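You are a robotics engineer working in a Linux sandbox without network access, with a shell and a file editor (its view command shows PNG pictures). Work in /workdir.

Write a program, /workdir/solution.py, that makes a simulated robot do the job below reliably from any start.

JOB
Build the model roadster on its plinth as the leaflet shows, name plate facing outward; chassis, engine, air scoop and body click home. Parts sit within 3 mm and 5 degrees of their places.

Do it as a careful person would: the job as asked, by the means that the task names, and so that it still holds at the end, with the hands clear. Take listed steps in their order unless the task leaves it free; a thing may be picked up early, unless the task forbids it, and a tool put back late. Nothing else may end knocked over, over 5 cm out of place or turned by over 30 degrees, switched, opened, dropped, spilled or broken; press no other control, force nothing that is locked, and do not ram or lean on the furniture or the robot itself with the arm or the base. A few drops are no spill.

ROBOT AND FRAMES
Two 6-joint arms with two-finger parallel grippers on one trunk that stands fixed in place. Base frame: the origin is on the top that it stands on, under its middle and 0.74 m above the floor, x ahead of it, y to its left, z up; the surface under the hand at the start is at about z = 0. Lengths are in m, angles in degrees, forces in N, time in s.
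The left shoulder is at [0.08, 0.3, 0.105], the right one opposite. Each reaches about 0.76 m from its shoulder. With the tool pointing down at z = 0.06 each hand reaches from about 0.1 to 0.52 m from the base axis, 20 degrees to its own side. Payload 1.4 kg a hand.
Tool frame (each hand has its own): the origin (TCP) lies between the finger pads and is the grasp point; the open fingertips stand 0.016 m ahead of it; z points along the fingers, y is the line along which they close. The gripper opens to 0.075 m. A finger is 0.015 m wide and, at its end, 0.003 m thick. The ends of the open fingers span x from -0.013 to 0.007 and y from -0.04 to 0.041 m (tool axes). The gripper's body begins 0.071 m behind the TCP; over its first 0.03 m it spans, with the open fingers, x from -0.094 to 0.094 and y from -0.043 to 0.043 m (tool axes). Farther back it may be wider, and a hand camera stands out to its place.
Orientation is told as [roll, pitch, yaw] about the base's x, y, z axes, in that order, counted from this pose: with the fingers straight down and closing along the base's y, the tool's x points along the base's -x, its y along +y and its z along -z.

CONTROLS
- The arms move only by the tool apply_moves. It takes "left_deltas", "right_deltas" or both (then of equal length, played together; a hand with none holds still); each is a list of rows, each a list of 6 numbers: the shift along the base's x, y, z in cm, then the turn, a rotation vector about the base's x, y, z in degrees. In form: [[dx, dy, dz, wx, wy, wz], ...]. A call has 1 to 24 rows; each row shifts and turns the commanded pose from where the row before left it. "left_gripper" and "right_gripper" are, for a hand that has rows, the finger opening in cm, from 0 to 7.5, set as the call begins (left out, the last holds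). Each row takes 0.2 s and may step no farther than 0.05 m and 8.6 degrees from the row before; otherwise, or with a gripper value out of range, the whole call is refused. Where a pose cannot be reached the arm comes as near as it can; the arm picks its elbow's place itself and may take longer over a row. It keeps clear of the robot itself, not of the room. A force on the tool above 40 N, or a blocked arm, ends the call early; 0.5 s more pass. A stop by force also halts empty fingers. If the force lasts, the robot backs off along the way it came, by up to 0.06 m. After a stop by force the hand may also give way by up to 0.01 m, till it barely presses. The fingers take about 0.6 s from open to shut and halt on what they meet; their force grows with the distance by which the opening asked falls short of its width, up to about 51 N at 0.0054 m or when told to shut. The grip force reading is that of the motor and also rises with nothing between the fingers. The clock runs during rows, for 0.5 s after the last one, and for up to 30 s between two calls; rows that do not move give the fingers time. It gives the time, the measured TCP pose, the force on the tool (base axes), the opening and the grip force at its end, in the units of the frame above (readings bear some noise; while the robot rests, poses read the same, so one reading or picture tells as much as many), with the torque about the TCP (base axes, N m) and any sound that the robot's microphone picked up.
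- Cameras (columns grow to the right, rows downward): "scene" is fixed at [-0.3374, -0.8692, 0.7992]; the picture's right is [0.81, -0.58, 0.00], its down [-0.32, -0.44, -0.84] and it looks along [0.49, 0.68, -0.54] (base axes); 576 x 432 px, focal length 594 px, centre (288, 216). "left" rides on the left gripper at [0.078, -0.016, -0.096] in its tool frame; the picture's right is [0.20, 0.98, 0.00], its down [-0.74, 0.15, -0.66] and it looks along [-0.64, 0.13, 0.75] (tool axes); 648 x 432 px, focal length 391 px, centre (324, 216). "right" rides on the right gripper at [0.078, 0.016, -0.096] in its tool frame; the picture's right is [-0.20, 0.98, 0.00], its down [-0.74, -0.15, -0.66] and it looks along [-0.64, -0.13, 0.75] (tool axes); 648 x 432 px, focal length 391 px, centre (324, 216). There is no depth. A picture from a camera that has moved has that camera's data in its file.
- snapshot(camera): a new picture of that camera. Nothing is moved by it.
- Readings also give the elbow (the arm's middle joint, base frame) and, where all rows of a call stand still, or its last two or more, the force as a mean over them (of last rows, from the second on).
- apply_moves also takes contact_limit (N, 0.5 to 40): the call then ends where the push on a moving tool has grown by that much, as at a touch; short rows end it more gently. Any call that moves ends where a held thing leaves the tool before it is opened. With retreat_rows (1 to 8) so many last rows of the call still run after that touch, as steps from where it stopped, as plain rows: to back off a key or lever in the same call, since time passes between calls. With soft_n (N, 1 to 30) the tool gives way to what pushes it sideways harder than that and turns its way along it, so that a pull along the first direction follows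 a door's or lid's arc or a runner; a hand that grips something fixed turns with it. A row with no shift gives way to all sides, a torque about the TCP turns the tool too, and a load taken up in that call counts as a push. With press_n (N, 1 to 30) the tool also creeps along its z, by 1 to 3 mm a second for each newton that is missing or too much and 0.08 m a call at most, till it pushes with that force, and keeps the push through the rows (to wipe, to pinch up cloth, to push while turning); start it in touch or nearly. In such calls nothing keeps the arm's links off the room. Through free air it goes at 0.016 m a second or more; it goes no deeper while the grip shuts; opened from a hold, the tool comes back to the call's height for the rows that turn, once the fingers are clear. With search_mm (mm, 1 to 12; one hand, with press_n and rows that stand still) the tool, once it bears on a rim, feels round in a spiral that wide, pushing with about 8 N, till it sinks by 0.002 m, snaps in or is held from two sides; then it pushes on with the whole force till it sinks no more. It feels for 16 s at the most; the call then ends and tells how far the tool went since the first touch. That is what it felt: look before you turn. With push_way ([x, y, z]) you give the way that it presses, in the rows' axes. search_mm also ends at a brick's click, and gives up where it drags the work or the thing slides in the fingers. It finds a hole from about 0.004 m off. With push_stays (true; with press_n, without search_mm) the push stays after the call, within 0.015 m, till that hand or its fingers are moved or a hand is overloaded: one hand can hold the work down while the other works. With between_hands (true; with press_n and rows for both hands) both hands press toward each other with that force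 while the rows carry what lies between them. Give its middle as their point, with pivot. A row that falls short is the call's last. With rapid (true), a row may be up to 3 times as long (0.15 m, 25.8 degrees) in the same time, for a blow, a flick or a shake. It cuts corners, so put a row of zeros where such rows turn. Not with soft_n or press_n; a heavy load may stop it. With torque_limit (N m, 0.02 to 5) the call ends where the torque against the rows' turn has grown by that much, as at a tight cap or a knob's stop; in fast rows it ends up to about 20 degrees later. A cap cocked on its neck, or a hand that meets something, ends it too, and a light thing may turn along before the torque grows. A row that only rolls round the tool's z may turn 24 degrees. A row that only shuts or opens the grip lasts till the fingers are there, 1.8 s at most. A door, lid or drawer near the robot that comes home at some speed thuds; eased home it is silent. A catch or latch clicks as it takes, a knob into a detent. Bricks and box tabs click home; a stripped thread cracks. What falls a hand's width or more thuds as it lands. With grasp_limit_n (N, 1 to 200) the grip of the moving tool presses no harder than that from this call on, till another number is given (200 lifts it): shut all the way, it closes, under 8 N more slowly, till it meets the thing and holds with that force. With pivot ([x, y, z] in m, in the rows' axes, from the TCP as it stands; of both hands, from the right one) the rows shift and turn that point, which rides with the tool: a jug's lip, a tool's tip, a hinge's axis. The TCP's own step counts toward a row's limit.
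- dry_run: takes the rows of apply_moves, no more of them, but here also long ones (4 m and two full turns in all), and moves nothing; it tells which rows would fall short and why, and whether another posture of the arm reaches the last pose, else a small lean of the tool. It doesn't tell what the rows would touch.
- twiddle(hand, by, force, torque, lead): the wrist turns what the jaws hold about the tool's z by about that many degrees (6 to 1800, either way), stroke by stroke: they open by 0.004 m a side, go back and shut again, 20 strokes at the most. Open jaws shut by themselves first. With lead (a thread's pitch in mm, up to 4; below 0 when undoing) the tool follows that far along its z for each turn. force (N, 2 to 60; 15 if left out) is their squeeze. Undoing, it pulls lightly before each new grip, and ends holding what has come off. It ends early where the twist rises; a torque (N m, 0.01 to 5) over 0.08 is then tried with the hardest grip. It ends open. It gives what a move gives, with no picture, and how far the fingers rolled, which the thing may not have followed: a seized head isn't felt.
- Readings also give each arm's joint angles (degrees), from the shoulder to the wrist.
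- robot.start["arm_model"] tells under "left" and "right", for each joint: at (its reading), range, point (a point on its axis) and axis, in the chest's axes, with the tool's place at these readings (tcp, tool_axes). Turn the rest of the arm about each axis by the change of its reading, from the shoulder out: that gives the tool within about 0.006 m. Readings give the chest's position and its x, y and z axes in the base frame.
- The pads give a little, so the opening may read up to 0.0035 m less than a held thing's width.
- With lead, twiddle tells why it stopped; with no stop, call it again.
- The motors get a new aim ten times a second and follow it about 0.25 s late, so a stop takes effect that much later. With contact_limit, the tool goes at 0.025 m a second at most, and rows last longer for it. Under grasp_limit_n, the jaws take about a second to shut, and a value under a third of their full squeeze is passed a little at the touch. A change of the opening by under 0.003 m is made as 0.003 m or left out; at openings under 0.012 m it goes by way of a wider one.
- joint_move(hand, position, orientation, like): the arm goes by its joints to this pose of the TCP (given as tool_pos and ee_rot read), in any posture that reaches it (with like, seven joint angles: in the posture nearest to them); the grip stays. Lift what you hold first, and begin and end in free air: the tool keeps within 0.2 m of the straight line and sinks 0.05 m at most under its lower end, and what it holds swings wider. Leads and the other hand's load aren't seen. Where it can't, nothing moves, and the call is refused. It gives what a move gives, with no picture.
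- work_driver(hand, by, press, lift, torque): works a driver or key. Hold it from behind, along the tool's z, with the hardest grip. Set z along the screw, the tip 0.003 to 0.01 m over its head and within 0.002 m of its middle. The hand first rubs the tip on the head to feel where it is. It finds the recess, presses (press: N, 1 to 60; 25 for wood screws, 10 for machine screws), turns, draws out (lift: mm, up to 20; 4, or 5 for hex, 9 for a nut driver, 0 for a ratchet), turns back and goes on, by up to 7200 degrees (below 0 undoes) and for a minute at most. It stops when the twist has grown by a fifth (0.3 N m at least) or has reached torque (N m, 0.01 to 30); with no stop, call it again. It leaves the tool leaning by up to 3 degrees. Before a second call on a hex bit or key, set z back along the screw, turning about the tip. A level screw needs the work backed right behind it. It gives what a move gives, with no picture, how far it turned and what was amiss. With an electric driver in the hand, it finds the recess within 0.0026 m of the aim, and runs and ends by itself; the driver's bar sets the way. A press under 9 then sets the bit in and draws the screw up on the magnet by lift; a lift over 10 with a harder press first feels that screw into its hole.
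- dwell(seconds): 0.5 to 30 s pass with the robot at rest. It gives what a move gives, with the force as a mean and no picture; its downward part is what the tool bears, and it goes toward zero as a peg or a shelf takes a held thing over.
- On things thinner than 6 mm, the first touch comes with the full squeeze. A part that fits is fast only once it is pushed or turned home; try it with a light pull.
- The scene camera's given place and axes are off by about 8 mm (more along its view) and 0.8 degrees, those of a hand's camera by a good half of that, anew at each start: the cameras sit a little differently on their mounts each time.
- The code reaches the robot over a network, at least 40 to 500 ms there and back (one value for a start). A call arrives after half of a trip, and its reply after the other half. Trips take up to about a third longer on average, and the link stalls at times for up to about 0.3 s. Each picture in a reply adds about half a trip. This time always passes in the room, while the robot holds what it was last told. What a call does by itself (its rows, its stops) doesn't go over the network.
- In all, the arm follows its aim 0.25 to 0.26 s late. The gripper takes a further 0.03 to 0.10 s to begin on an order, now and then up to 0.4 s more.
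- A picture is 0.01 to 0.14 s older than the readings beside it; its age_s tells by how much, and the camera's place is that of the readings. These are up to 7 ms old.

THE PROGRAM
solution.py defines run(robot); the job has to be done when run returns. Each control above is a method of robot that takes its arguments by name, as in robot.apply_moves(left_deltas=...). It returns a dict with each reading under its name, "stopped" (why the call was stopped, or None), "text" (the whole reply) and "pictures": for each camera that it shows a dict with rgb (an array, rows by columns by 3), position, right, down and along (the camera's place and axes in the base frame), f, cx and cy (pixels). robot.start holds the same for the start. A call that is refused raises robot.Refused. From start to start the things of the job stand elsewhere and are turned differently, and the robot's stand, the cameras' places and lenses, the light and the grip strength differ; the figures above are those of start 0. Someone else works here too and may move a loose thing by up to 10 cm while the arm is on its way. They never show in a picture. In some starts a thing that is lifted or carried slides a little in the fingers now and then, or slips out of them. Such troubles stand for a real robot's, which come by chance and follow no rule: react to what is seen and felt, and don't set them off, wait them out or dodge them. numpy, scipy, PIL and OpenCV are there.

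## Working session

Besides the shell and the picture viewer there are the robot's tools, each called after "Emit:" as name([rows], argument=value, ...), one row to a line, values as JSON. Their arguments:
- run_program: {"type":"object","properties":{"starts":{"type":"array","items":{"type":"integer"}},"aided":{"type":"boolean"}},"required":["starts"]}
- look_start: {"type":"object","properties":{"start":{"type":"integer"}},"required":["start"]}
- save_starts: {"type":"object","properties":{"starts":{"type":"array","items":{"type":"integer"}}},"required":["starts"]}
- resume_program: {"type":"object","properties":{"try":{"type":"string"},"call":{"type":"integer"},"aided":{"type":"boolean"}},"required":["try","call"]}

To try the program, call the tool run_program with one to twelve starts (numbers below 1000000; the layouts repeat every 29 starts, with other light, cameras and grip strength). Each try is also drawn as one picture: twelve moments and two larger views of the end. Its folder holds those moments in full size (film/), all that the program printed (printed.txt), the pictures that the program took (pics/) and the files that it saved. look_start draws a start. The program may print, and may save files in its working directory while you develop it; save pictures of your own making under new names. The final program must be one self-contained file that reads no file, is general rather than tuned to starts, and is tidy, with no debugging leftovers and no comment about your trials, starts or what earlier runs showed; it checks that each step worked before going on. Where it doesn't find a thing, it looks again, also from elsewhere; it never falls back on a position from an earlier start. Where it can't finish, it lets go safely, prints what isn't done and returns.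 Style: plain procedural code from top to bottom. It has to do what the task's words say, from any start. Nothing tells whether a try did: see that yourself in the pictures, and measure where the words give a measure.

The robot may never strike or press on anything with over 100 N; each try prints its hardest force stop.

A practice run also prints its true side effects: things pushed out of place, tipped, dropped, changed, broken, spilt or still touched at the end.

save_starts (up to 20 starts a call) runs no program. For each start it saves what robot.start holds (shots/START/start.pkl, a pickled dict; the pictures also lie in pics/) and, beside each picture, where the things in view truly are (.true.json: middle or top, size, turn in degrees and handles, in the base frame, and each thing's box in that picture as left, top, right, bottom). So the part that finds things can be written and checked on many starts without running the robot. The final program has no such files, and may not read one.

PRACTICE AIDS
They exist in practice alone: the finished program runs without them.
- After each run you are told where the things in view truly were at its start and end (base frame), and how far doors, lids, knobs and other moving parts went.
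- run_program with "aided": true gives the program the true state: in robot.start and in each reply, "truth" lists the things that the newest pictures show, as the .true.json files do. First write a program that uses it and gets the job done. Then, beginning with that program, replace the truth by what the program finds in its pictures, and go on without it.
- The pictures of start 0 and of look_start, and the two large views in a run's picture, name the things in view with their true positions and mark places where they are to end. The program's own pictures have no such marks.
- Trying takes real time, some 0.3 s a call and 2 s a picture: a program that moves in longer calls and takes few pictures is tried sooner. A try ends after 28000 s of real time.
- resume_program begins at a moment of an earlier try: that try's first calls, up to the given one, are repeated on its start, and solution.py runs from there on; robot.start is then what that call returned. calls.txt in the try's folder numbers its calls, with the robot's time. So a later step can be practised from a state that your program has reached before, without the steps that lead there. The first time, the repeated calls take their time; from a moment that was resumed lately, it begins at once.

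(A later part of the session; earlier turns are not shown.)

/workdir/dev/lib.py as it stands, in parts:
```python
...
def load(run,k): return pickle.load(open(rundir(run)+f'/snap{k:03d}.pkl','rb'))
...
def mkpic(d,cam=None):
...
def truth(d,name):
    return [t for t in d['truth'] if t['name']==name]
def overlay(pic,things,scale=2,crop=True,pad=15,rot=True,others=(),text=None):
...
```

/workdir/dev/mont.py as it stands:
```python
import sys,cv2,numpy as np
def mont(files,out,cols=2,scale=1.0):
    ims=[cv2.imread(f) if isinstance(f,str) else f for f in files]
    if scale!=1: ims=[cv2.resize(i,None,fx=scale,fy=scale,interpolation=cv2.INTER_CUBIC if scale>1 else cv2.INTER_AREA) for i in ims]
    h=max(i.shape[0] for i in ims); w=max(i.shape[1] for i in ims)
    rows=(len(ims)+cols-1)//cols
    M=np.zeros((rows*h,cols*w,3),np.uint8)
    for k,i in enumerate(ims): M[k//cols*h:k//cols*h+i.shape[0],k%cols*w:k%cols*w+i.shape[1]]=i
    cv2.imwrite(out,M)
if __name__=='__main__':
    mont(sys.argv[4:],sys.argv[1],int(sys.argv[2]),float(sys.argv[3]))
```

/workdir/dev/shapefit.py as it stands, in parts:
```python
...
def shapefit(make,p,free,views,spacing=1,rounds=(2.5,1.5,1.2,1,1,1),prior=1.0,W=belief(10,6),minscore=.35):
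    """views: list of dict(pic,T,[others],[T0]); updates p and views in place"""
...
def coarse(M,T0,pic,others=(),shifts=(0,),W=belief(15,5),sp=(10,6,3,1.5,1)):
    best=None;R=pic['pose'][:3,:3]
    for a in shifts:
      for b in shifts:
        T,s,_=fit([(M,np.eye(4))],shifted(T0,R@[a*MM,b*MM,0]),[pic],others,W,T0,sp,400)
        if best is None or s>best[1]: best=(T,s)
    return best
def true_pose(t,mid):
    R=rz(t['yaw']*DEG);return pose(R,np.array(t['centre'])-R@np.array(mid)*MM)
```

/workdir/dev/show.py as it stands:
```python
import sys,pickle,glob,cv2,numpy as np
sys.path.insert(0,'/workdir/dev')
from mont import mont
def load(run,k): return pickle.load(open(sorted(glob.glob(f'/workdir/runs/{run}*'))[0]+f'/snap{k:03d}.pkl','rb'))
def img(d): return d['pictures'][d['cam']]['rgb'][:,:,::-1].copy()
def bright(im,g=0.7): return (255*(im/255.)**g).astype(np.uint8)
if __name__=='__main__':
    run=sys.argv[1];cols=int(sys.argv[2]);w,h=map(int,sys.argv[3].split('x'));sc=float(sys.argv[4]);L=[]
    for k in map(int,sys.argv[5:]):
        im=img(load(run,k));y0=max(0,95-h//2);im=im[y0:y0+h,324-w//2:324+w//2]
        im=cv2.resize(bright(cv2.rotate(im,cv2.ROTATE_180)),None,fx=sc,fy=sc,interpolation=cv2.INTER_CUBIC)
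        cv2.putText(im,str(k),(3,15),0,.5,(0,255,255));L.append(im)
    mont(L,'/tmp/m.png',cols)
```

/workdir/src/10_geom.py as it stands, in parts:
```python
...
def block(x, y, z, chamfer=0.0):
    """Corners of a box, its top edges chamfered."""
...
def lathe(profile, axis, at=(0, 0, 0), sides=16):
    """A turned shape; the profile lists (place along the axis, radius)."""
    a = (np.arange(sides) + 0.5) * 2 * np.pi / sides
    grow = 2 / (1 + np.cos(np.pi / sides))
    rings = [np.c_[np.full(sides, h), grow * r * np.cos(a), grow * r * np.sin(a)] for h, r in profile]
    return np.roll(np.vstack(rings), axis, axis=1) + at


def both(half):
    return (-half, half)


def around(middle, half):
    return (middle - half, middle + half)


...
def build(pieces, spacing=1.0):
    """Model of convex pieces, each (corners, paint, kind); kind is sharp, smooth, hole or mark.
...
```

View /tmp/m1.png

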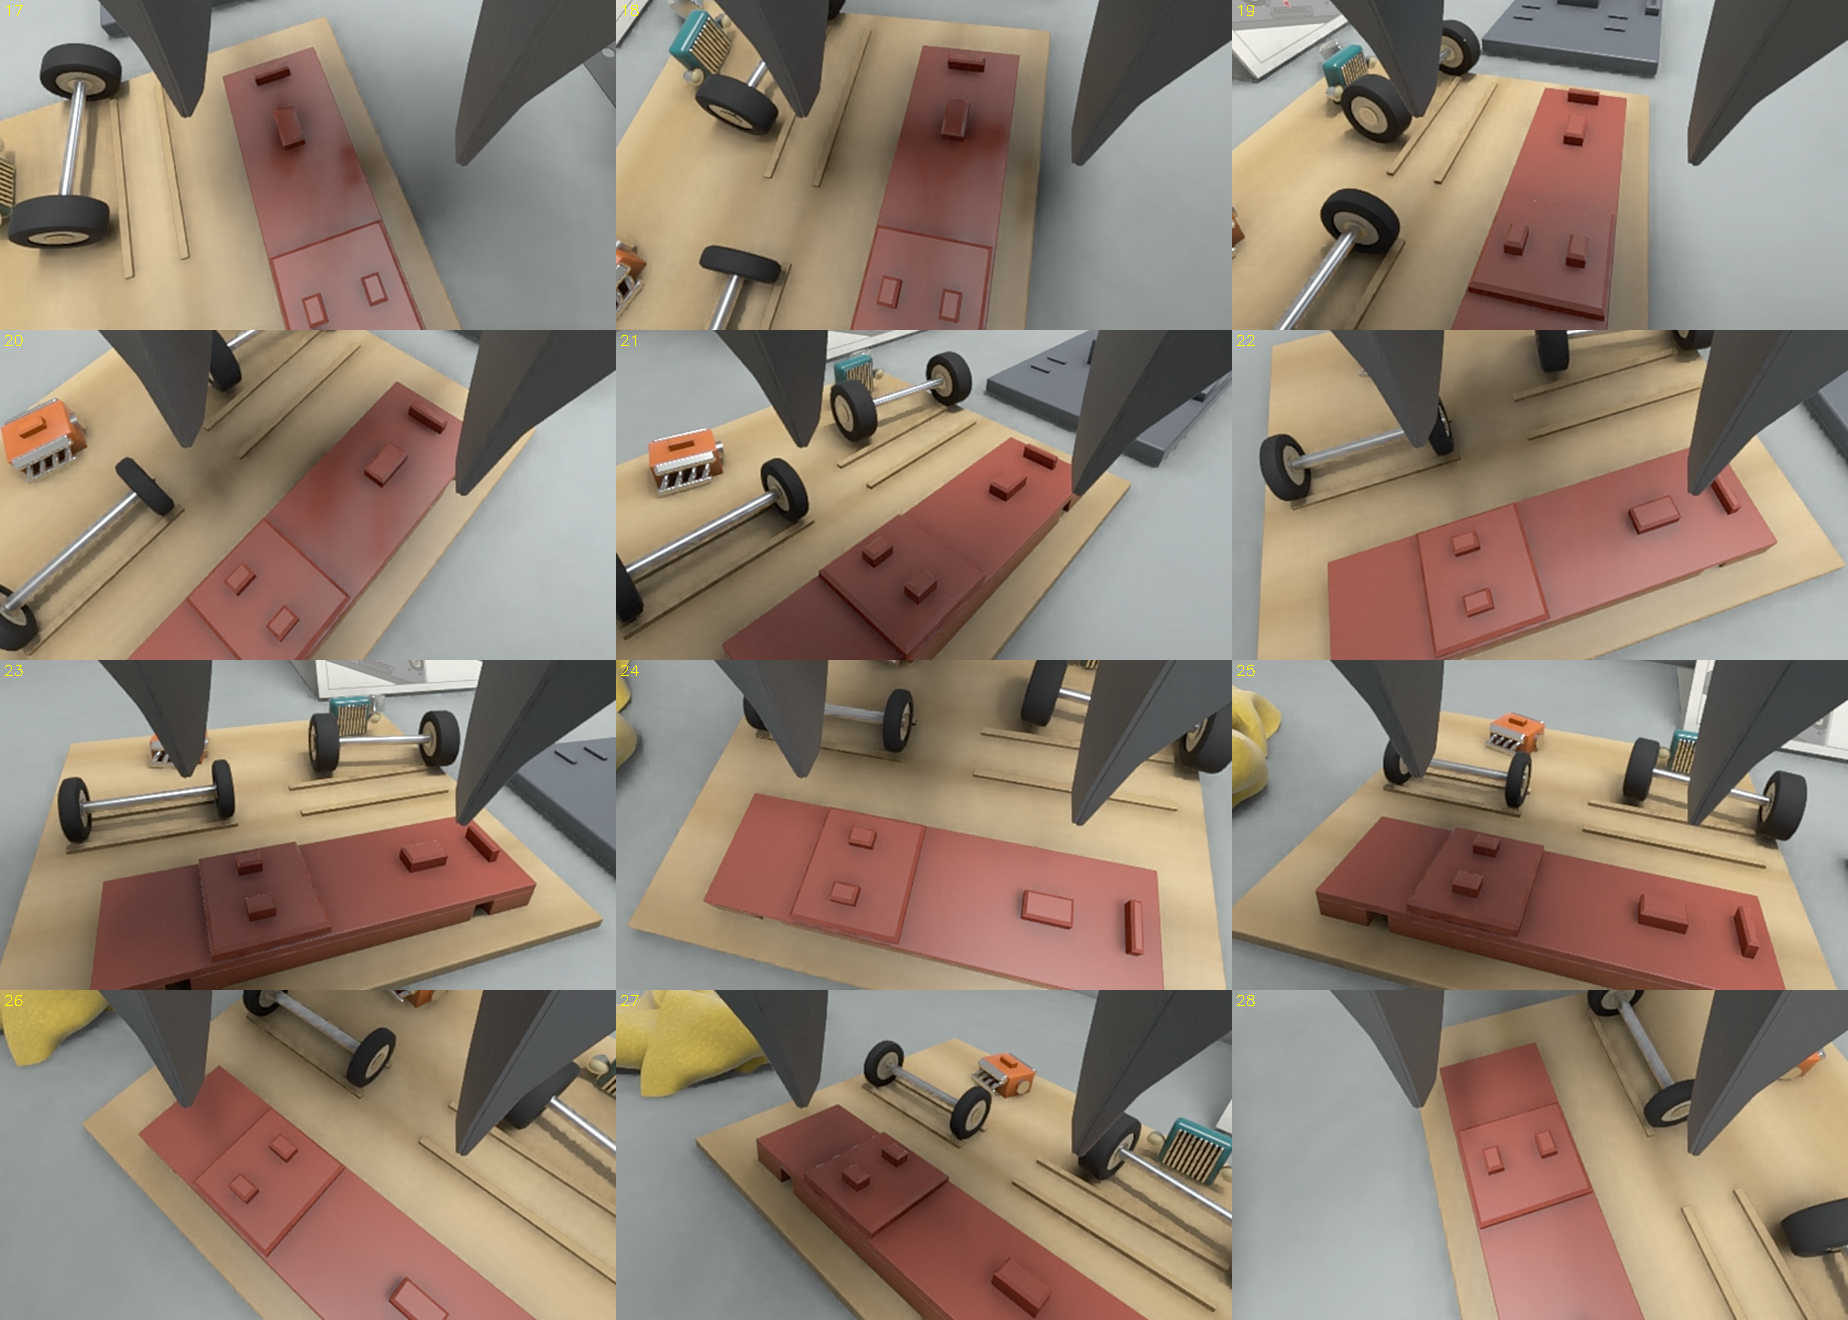

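View /tmp/m2.png

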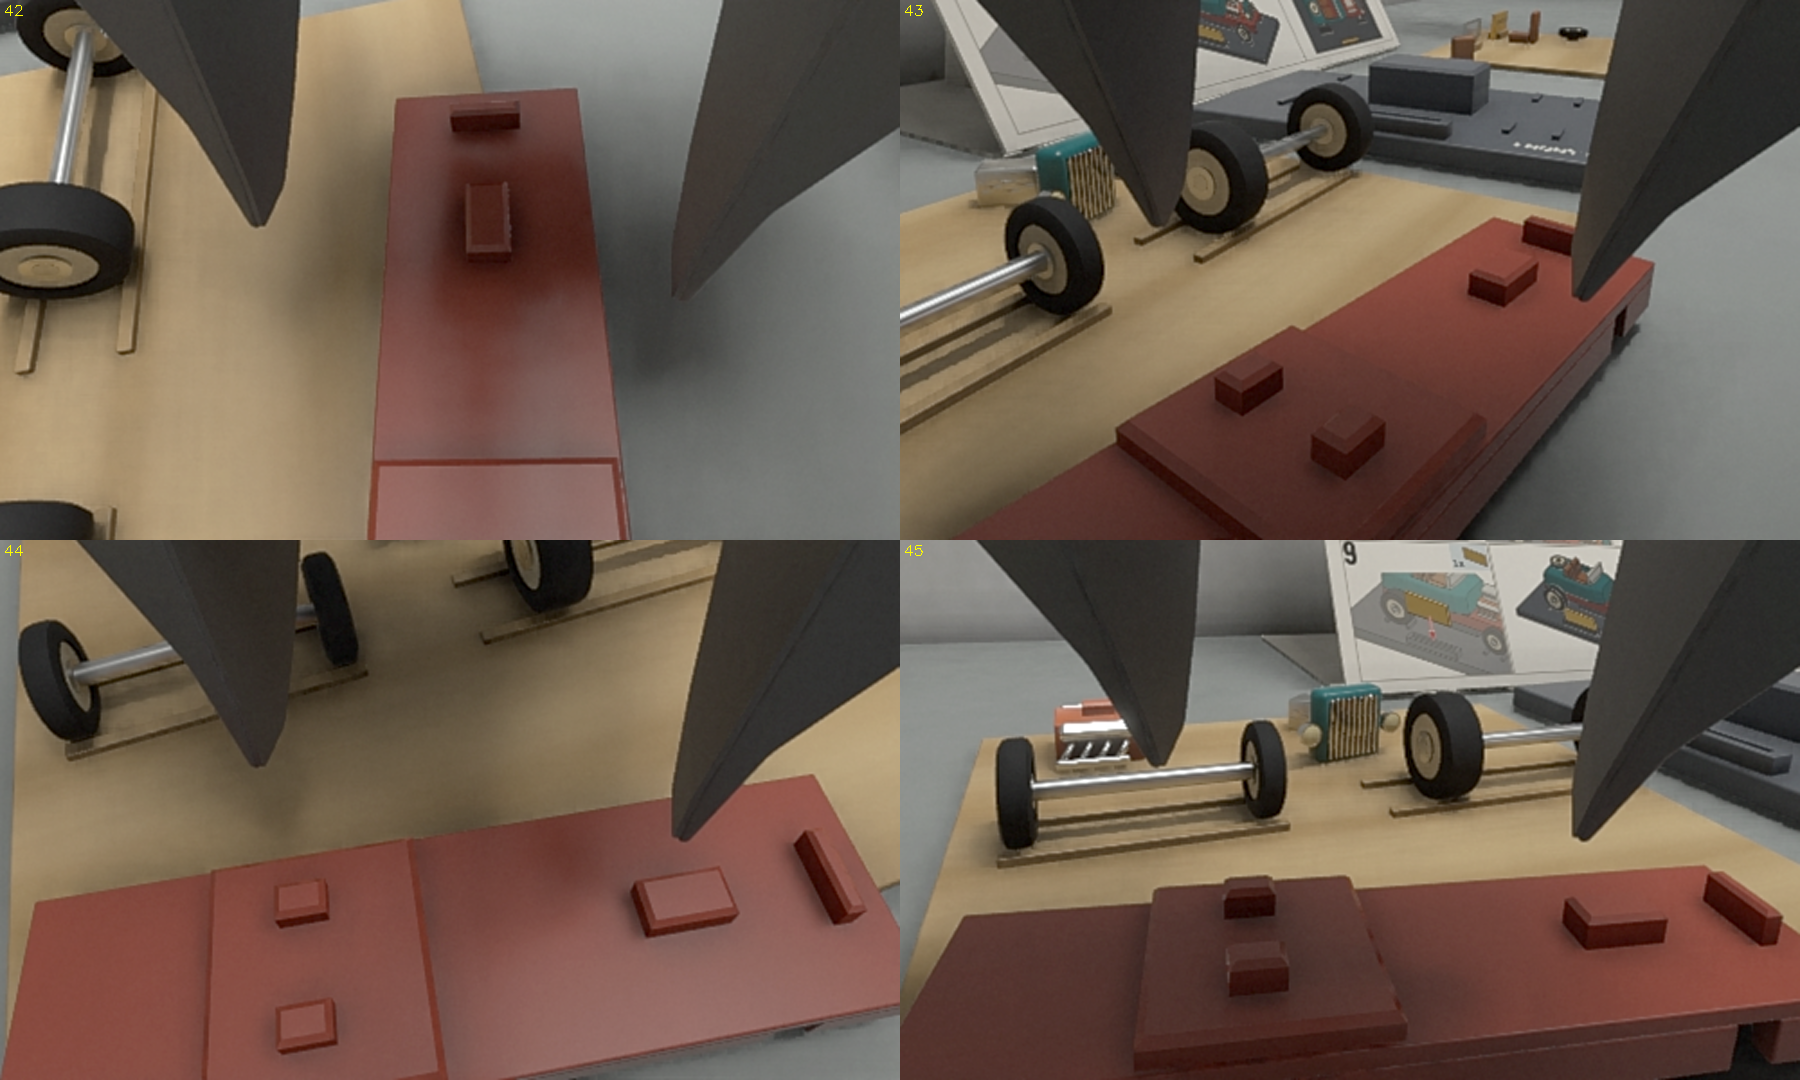

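```bash
cd /workdir/dev; cat > m_chassis.py <<'E'
from shapefit import *
p=dict(dz=15,rz=11,ri=19.5,fx=66,rx=-58,nw=4,pa=-52,pb=-7,pw=24.5,ph=20,pc=1.5,sx=-33,sl=5,sy=12,sw=3.5,sh=25,ex=48,el=8,ew=5,eh=20,gx=79,gl=2,gw=10,gh=20,c=1,hl=88,hw=25)
def make(p):
    g=type('P',(),p)
    L=[(block(both(g.hl),both(g.hw),(g.rz,g.dz)),'red','sharp')]
    for s in(1,-1):
        for xr in((-g.hl,g.rx-g.nw),(g.rx+g.nw,g.fx-g.nw),(g.fx+g.nw,g.hl)): L.append((block(xr,around(s*(g.hw+g.ri)/2,(g.hw-g.ri)/2),(0,g.rz)),'red','sharp'))
        L.append((block(around(g.sx,g.sl),around(s*g.sy,g.sw),(g.ph,g.sh),g.c),'red','sharp'))
    L+=[(block((g.pa,g.pb),both(g.pw),(g.dz,g.ph),g.pc),'red','sharp'),(block(around(g.ex,g.el),both(g.ew),(g.dz,g.eh),g.c),'red','sharp'),(block(around(g.gx,g.gl),both(g.gw),(g.dz,g.gh),g.c),'red','sharp')]
    return L
if __name__=='__main__':
  M=build(make(p),1.5);views=[]
  for run,ks in(('007_start24',range(17,33)),('007_start18',range(18,34)),('006',range(42,46))):
    for k in ks:
      d=load(run,k);pic=mkpic(d);T0=true_pose(truth(d,'model chassis')[0],[0,0,12.5])
      T,s=coarse(M,T0,pic,shifts=(-10,0,10))
      views.append(dict(pic=pic,T=T,T0=T0,k=k,run=run))
  print([round(v['s'],2) for v in views])
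  pickle.dump([(v['run'],v['k'],v['T'],v['T0'],v['s']) for v in views],open('chassisviews.pkl','wb'))
  mont([overlay(v['pic'],[(M,v['T'])],700,text=v['k']) for v in (views[5],views[6],views[7],views[8],views[-1],views[-2])],'/tmp/m.png',2)
E
python3 m_chassis.py
```

```text
Traceback (most recent call last):
  File "/workdir/dev/m_chassis.py", line 18, in <module>
    print([round(v['s'],2) for v in views])
                 ~^^^^^
KeyError: 's'
```

View /tmp/m.png

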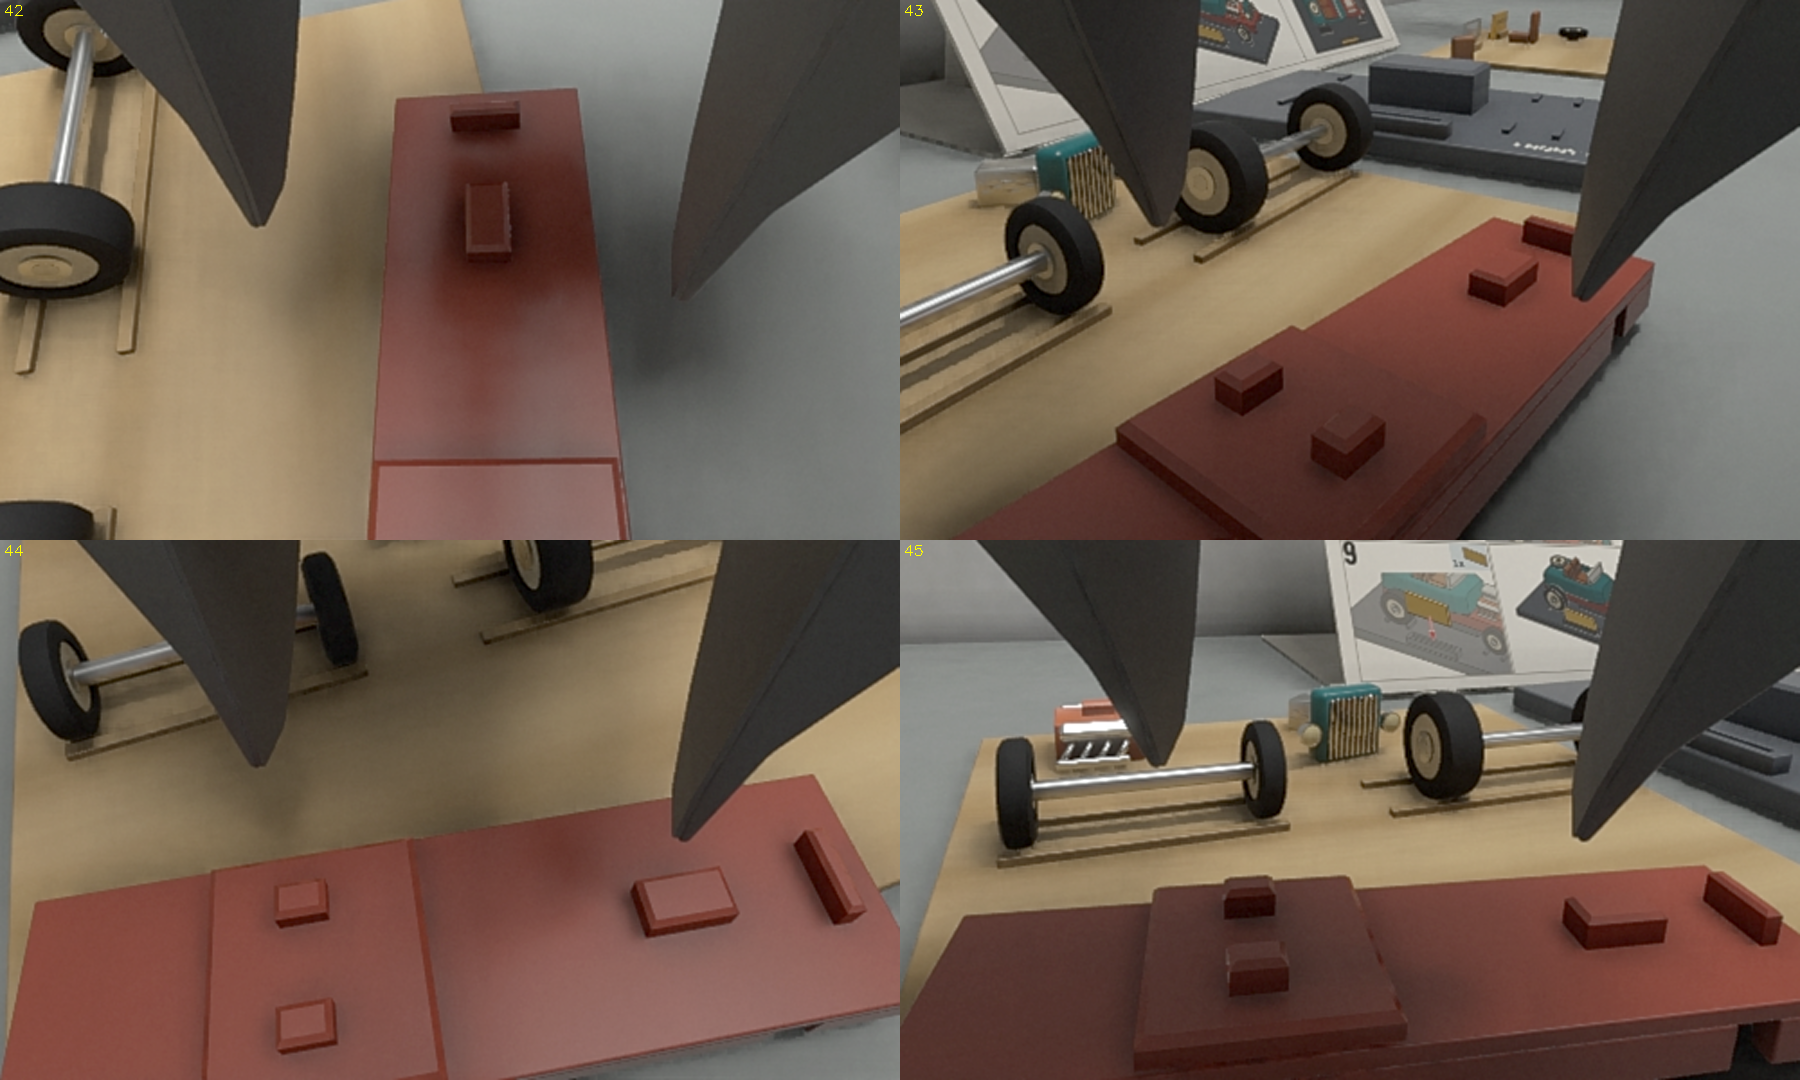

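```bash
cd /workdir/dev; sed -i 's/k=k,run=run))/k=k,run=run,s=s))/' m_chassis.py; python3 m_chassis.py
```

```text
[np.float64(0.65), np.float64(0.64), np.float64(0.63), np.float64(0.64), np.float64(0.52), np.float64(0.63), np.float64(0.56), np.float64(0.62), np.float64(0.51), np.float64(0.67), np.float64(0.53), np.float64(0.64), np.float64(0.53), np.float64(0.63), np.float64(0.61), np.float64(0.65), np.float64(0.7), np.float64(0.69), np.float64(0.64), np.float64(0.71), np.float64(0.57), np.float64(0.7), np.float64(0.61), np.float64(0.69), np.float64(0.57), np.float64(0.71), np.float64(0.58), np.float64(0.66), np.float64(0.56), np.float64(0.65), np.float64(0.64), np.float64(0.7), np.float64(0.68), np.float64(0.58), np.float64(0.56), np.float64(0.51)]
```

View /tmp/m.png

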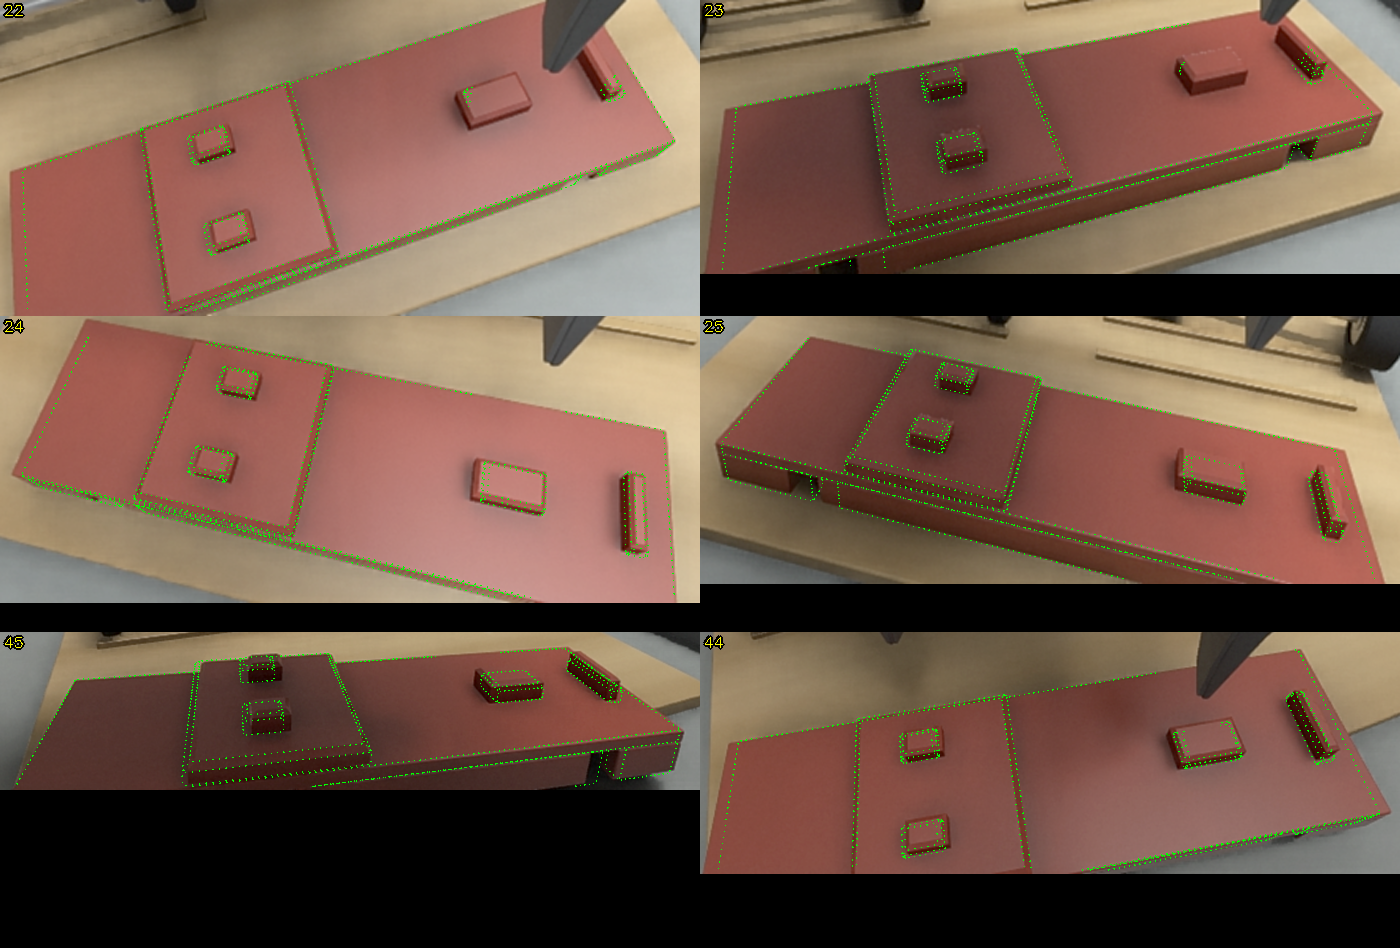

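```bash
cd /workdir/dev; cat > m2.py <<'E'
from m_chassis import *
p.update(hw=24.5,pw=24,rx=-63,fx=62,pa=-50,pb=-6,sx=-31,ex=46.5,gx=77.5,el=8.5)
views=[dict(pic=mkpic(load(run,k)),T=T,T0=T0,k=k,run=run) for run,k,T,T0,s in pickle.load(open('chassisviews.pkl','rb'))]
M=shapefit(make,p,[k for k in p if k not in('hl','ri')],views,1.5,rounds=(6,5,4,3,2,2,1.5,1.2,1,1,1,.8,.8),prior=1.5)
pickle.dump([(v['run'],v['k'],v['T'],v['T0'],v['s']) for v in views],open('chassisviews2.pkl','wb'))
mont([overlay(v['pic'],[(M,v['T'])],800,text=v['k']) for v in (views[5],views[6],views[7],views[8],views[-1],views[-2])],'/tmp/m.png',2)
E
time python3 m2.py
```

```text
dz=13.73(0.09) rz=10.29(0.09) fx=62.25(0.16) rx=-62.31(0.16) nw=4.62(0.10) pa=-49.88(0.08) pb=-6.34(0.09) pw=23.84(0.03) ph=17.32(0.10) pc=-0.01(0.03) sx=-30.12(0.09) sl=5.00(0.03) sy=11.53(0.03) sw=3.48(0.03) sh=23.53(0.11) ex=46.12(0.09) el=9.02(0.04) ew=4.99(0.03) eh=19.48(0.12) gx=75.23(0.09) gl=0.04(0.05) gw=8.86(0.06) gh=20.54(0.15) c=-0.04(0.03) hw=24.88(0.03)
scores [0.73 0.76 0.7  0.66 0.64 0.66 0.7  0.65 0.7  0.73 0.64 0.72 0.58 0.7  0.67 0.68 0.79 0.79 0.74 0.77 0.67 0.74 0.73 0.71 0.74 0.79 0.71 0.76 0.62 0.75 0.71 0.75 0.74 0.65 0.69 0.69]
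real	0m8.729s
user	0m10.082s
sys	0m0.207s
```

```bash
cd /workdir/dev; cat > m2.py <<'E'
from m_chassis import *
p.update(hw=25,pw=24,rx=-62,fx=62,nw=4.5,pa=-50,pb=-6,sx=-30,ex=46,gx=77.3,el=9,dz=14,rz=10,ph=19,pc=1.5,c=1.2,sy=11.5,gl=2,gw=9)
views=[dict(pic=mkpic(load(run,k)),T=T,T0=T0,k=k,run=run) for run,k,T,T0,s in pickle.load(open('chassisviews2.pkl','rb'))]
M=shapefit(make,p,[k for k in p if k not in('hl','ri')],views,1.5,rounds=(1,.8,.8,.7,.7,.6,.6),prior=.5)
L=[]
for v in (views[7],views[8],views[-1],views[-2]):
    im=overlay(v['pic'],[(M,v['T'])],5,text=v['k']);h,w=im.shape[:2]
    L+=[im[:520,int(w*.2):int(w*.2)+800],im[-520:,-800:] if v is views[7] or v is views[8] else im[:520,-800:]]
mont(L,'/tmp/m.png',2,.85)
E
time python3 m2.py
```

```text
dz=13.64(0.09) rz=9.28(0.09) fx=62.18(0.17) rx=-62.19(0.16) nw=4.62(0.11) pa=-49.89(0.08) pb=-6.30(0.09) pw=23.80(0.03) ph=18.74(0.10) pc=1.51(0.03) sx=-30.10(0.09) sl=5.04(0.03) sy=11.54(0.03) sw=3.53(0.03) sh=24.72(0.11) ex=46.13(0.10) el=9.04(0.05) ew=5.02(0.03) eh=20.66(0.12) gx=77.14(0.10) gl=1.79(0.06) gw=9.01(0.09) gh=19.27(0.17) c=1.20(0.03) hw=24.93(0.03)
scores [0.69 0.72 0.66 0.52 0.58 0.62 0.68 0.59 0.61 0.73 0.6  0.73 0.51 0.7  0.63 0.67 0.75 0.74 0.69 0.75 0.63 0.67 0.7  0.63 0.67 0.78 0.65 0.76 0.58 0.74 0.68 0.73 0.59 0.62 0.62 0.63]
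real	0m4.063s
user	0m4.780s
sys	0m0.256s
```

View /tmp/m.png

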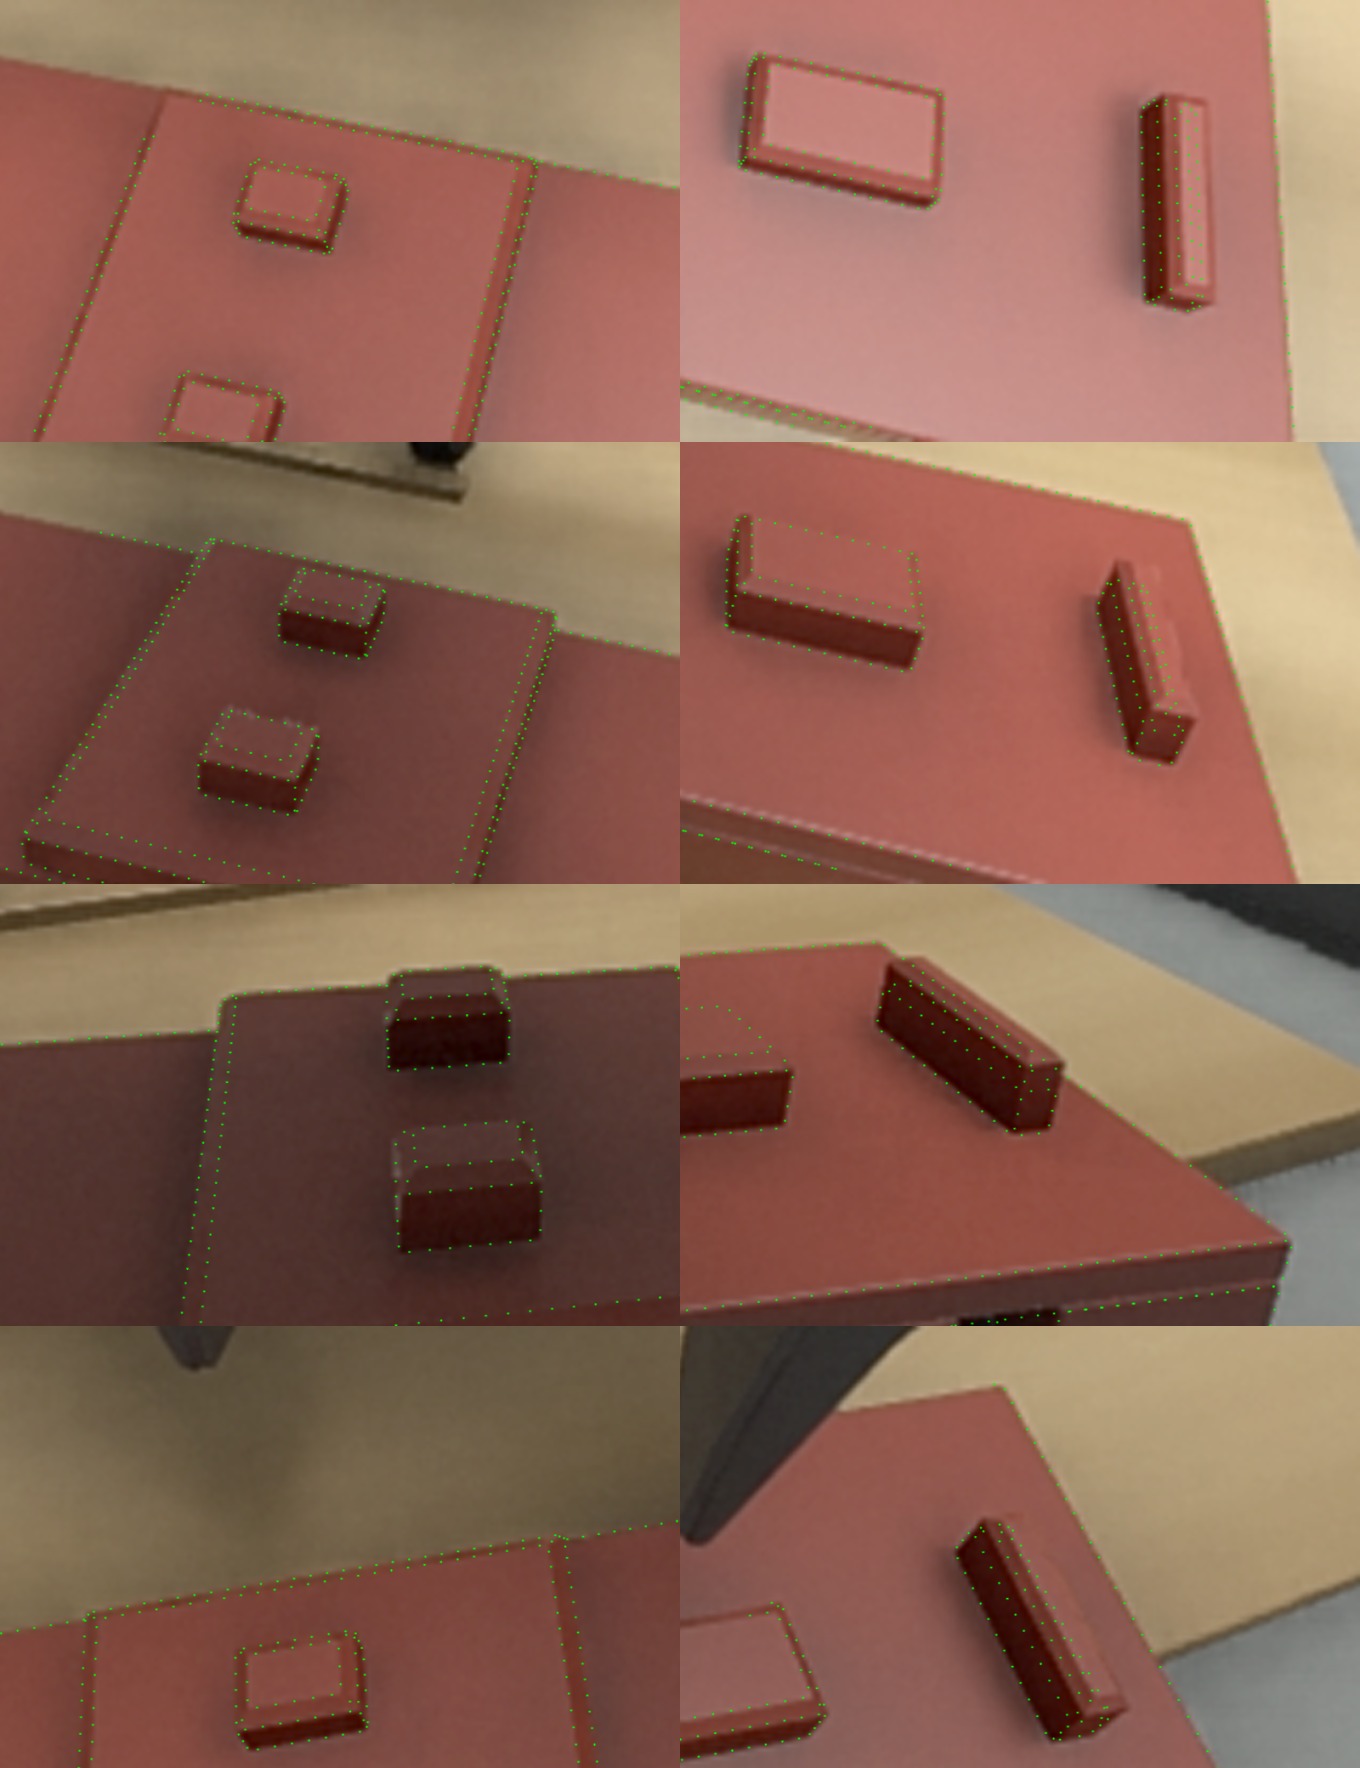

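```bash
cd /workdir/dev; sed -i 's/gx=77.3/gx=78,gh=21,eh=21/; s/gl=2,gw/gl=2.5,gw/' m2.py; python3 m2.py; cd ..; python3 dev/show.py 006 4 400x260 1.15 96 97 98 99 100 101 102 103; cp /tmp/m.png /tmp/m1.png;  python3 dev/show.py 007_start18 4 360x240 1.28 42 43 44 45 46 47 48 49 50 51 52 53; python3 -c "
import cv2,numpy as np
a=cv2.imread('/tmp/m1.png');b=cv2.imread('/tmp/m.png');w=min(a.shape[1],b.shape[1]);cv2.imwrite('/tmp/m.png',np.vstack([a[:,:w],b[:,:w]]))"
```

```text
dz=13.64(0.09) rz=9.27(0.09) fx=62.21(0.17) rx=-62.19(0.16) nw=4.62(0.11) pa=-49.86(0.08) pb=-6.26(0.09) pw=23.80(0.03) ph=18.74(0.10) pc=1.51(0.03) sx=-30.06(0.09) sl=5.03(0.03) sy=11.54(0.03) sw=3.52(0.03) sh=24.71(0.11) ex=46.18(0.09) el=9.05(0.05) ew=5.01(0.03) eh=20.66(0.12) gx=77.34(0.09) gl=2.08(0.05) gw=8.92(0.07) gh=21.60(0.14) c=1.18(0.03) hw=24.93(0.03)
scores [0.7  0.73 0.68 0.51 0.59 0.63 0.68 0.62 0.63 0.73 0.6  0.73 0.51 0.7  0.63 0.67 0.76 0.76 0.71 0.76 0.65 0.67 0.71 0.66 0.69 0.78 0.67 0.76 0.58 0.74 0.68 0.73 0.6  0.62 0.63 0.65]
```

View /tmp/m.png

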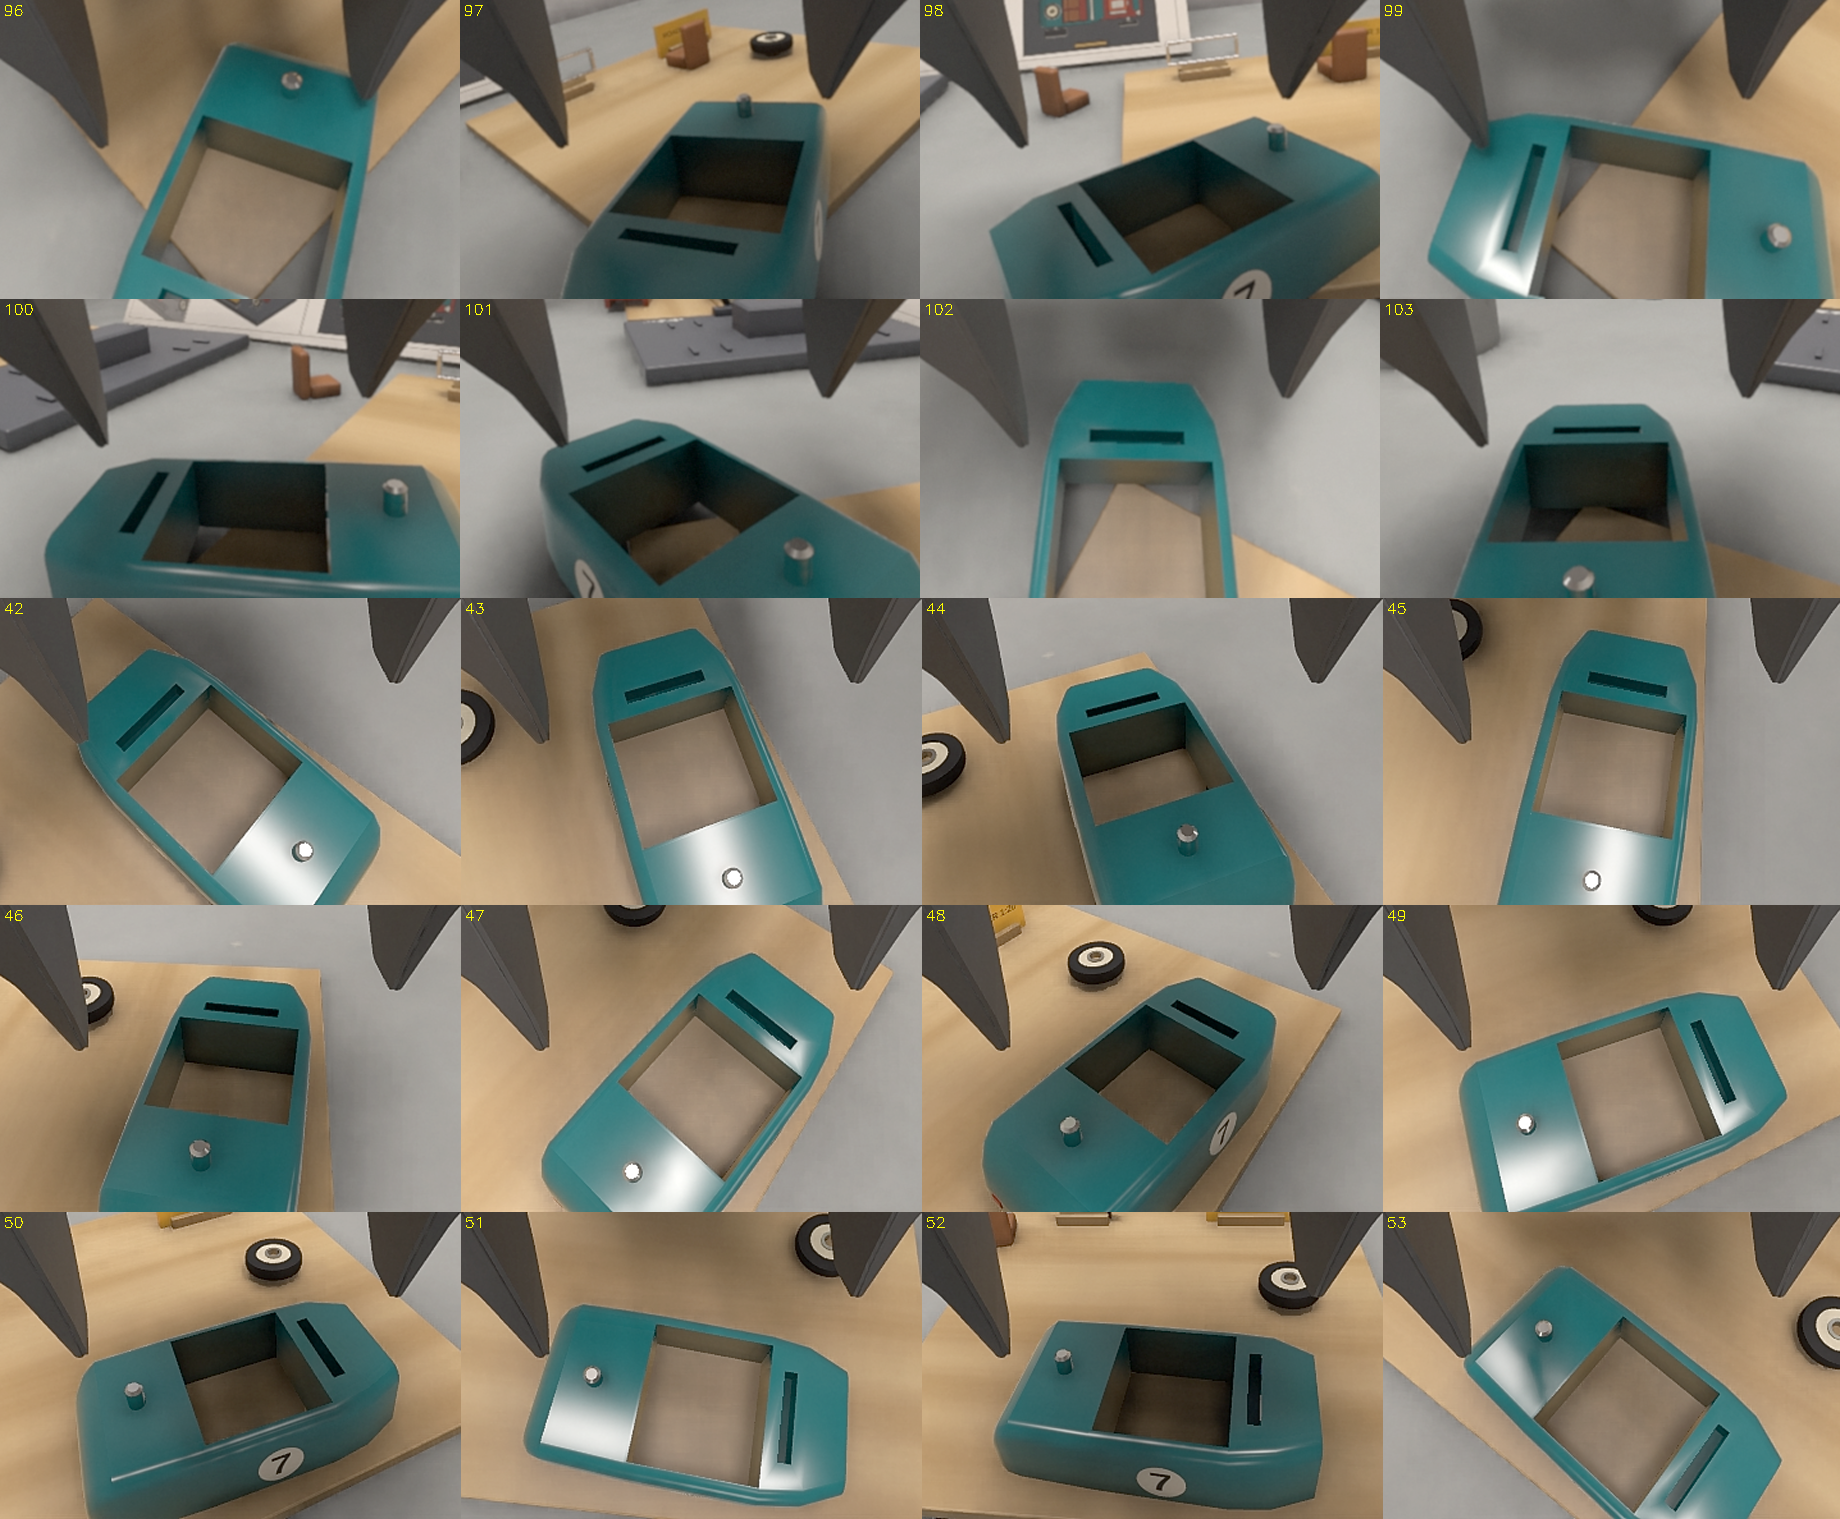

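```bash
cd /workdir/dev; cat > m_body.py <<'E'
from shapefit import *
p=dict(x0=-56,w0=24,h0=20,x1=-47,w1=29,h1=26,x2=40,w2=29,h2=26,x3=56,w3=20,h3=24,r=5,ca=-16,cb=28,cw=24.2,sx=35,sl=2.3,sw=16.5,px=-35,pr=3,ph=34,pc=1)
def make(p):
    g=type('P',(),p);V=[]
    for x,w,h in((g.x0,g.w0,g.h0),(g.x1,g.w1,g.h1),(g.x2,g.w2,g.h1),(g.x3,g.w3,g.h3)):
        for s in(1,-1):
            V+=[(x,s*w,0)]+[(x,s*(w-g.r+g.r*np.cos(a)),h-g.r+g.r*np.sin(a)) for a in np.radians([0,30,60,90])]
    return [(np.array(V,float),'teal','smooth'),(block((g.ca,g.cb),both(g.cw),(0,g.h1)),'dark','hole'),(block(around(g.sx,g.sl),both(g.sw),(0,g.h1)),'dark','hole'),
      (lathe([(g.h1,g.pr),(g.ph-g.pc,g.pr),(g.ph,g.pr-g.pc)],2,(g.px,0,0),12),'chrome','sharp')]
if __name__=='__main__':
  M=build(make(p),1.5);views=[]
  for run,ks in(('007_start24',range(48,64)),('007_start18',range(42,60)),('006',range(96,104))):
    for k in ks:
      d=load(run,k);pic=mkpic(d);T0=true_pose(truth(d,'roadster body')[0],[0,0,17])
      T,s=coarse(M,T0,pic,shifts=(-10,0,10))
      views.append(dict(pic=pic,T=T,T0=T0,k=k,run=run,s=s))
  M=shapefit(make,p,[k for k in p if k not in('x3','h2','pc','pr','ph')],views,1.5,rounds=(4,3,2,2,1.5,1.2,1,1,1,.8,.8),prior=1.5)
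  pickle.dump([(v['run'],v['k'],v['T'],v['T0'],v['s']) for v in views],open('bodyviews.pkl','wb'))
  mont([overlay(v['pic'],[(M,v['T'])],600,text=v['k']) for v in (views[22],views[24],views[25],views[26],views[28],views[30])],'/tmp/m.png',3)
E
python3 m_body.py
```

```text
x0=-55.02(0.34) w0=24.75(0.17) h0=15.22(0.34) x1=-45.92(0.33) w1=28.45(0.10) h1=26.04(0.07) x2=37.48(0.28) w2=29.10(0.10) w3=21.05(0.12) h3=25.97(0.16) r=5.04(0.14) ca=-16.48(0.22) cb=27.77(0.10) cw=24.12(0.08) sx=35.26(0.09) sl=2.20(0.03) sw=15.33(0.08) px=-33.72(0.28)
scores [0.7  0.7  0.71 0.64 0.75 0.72 0.76 0.65 0.72 0.7  0.74 0.67 0.74 0.65 0.75 0.67 0.75 0.78 0.74 0.78 0.79 0.79 0.76 0.8  0.79 0.74 0.75 0.73 0.8  0.73 0.79 0.71 0.79 0.67 0.61 0.63 0.63 0.65 0.59
 0.61 0.26 0.65]
```

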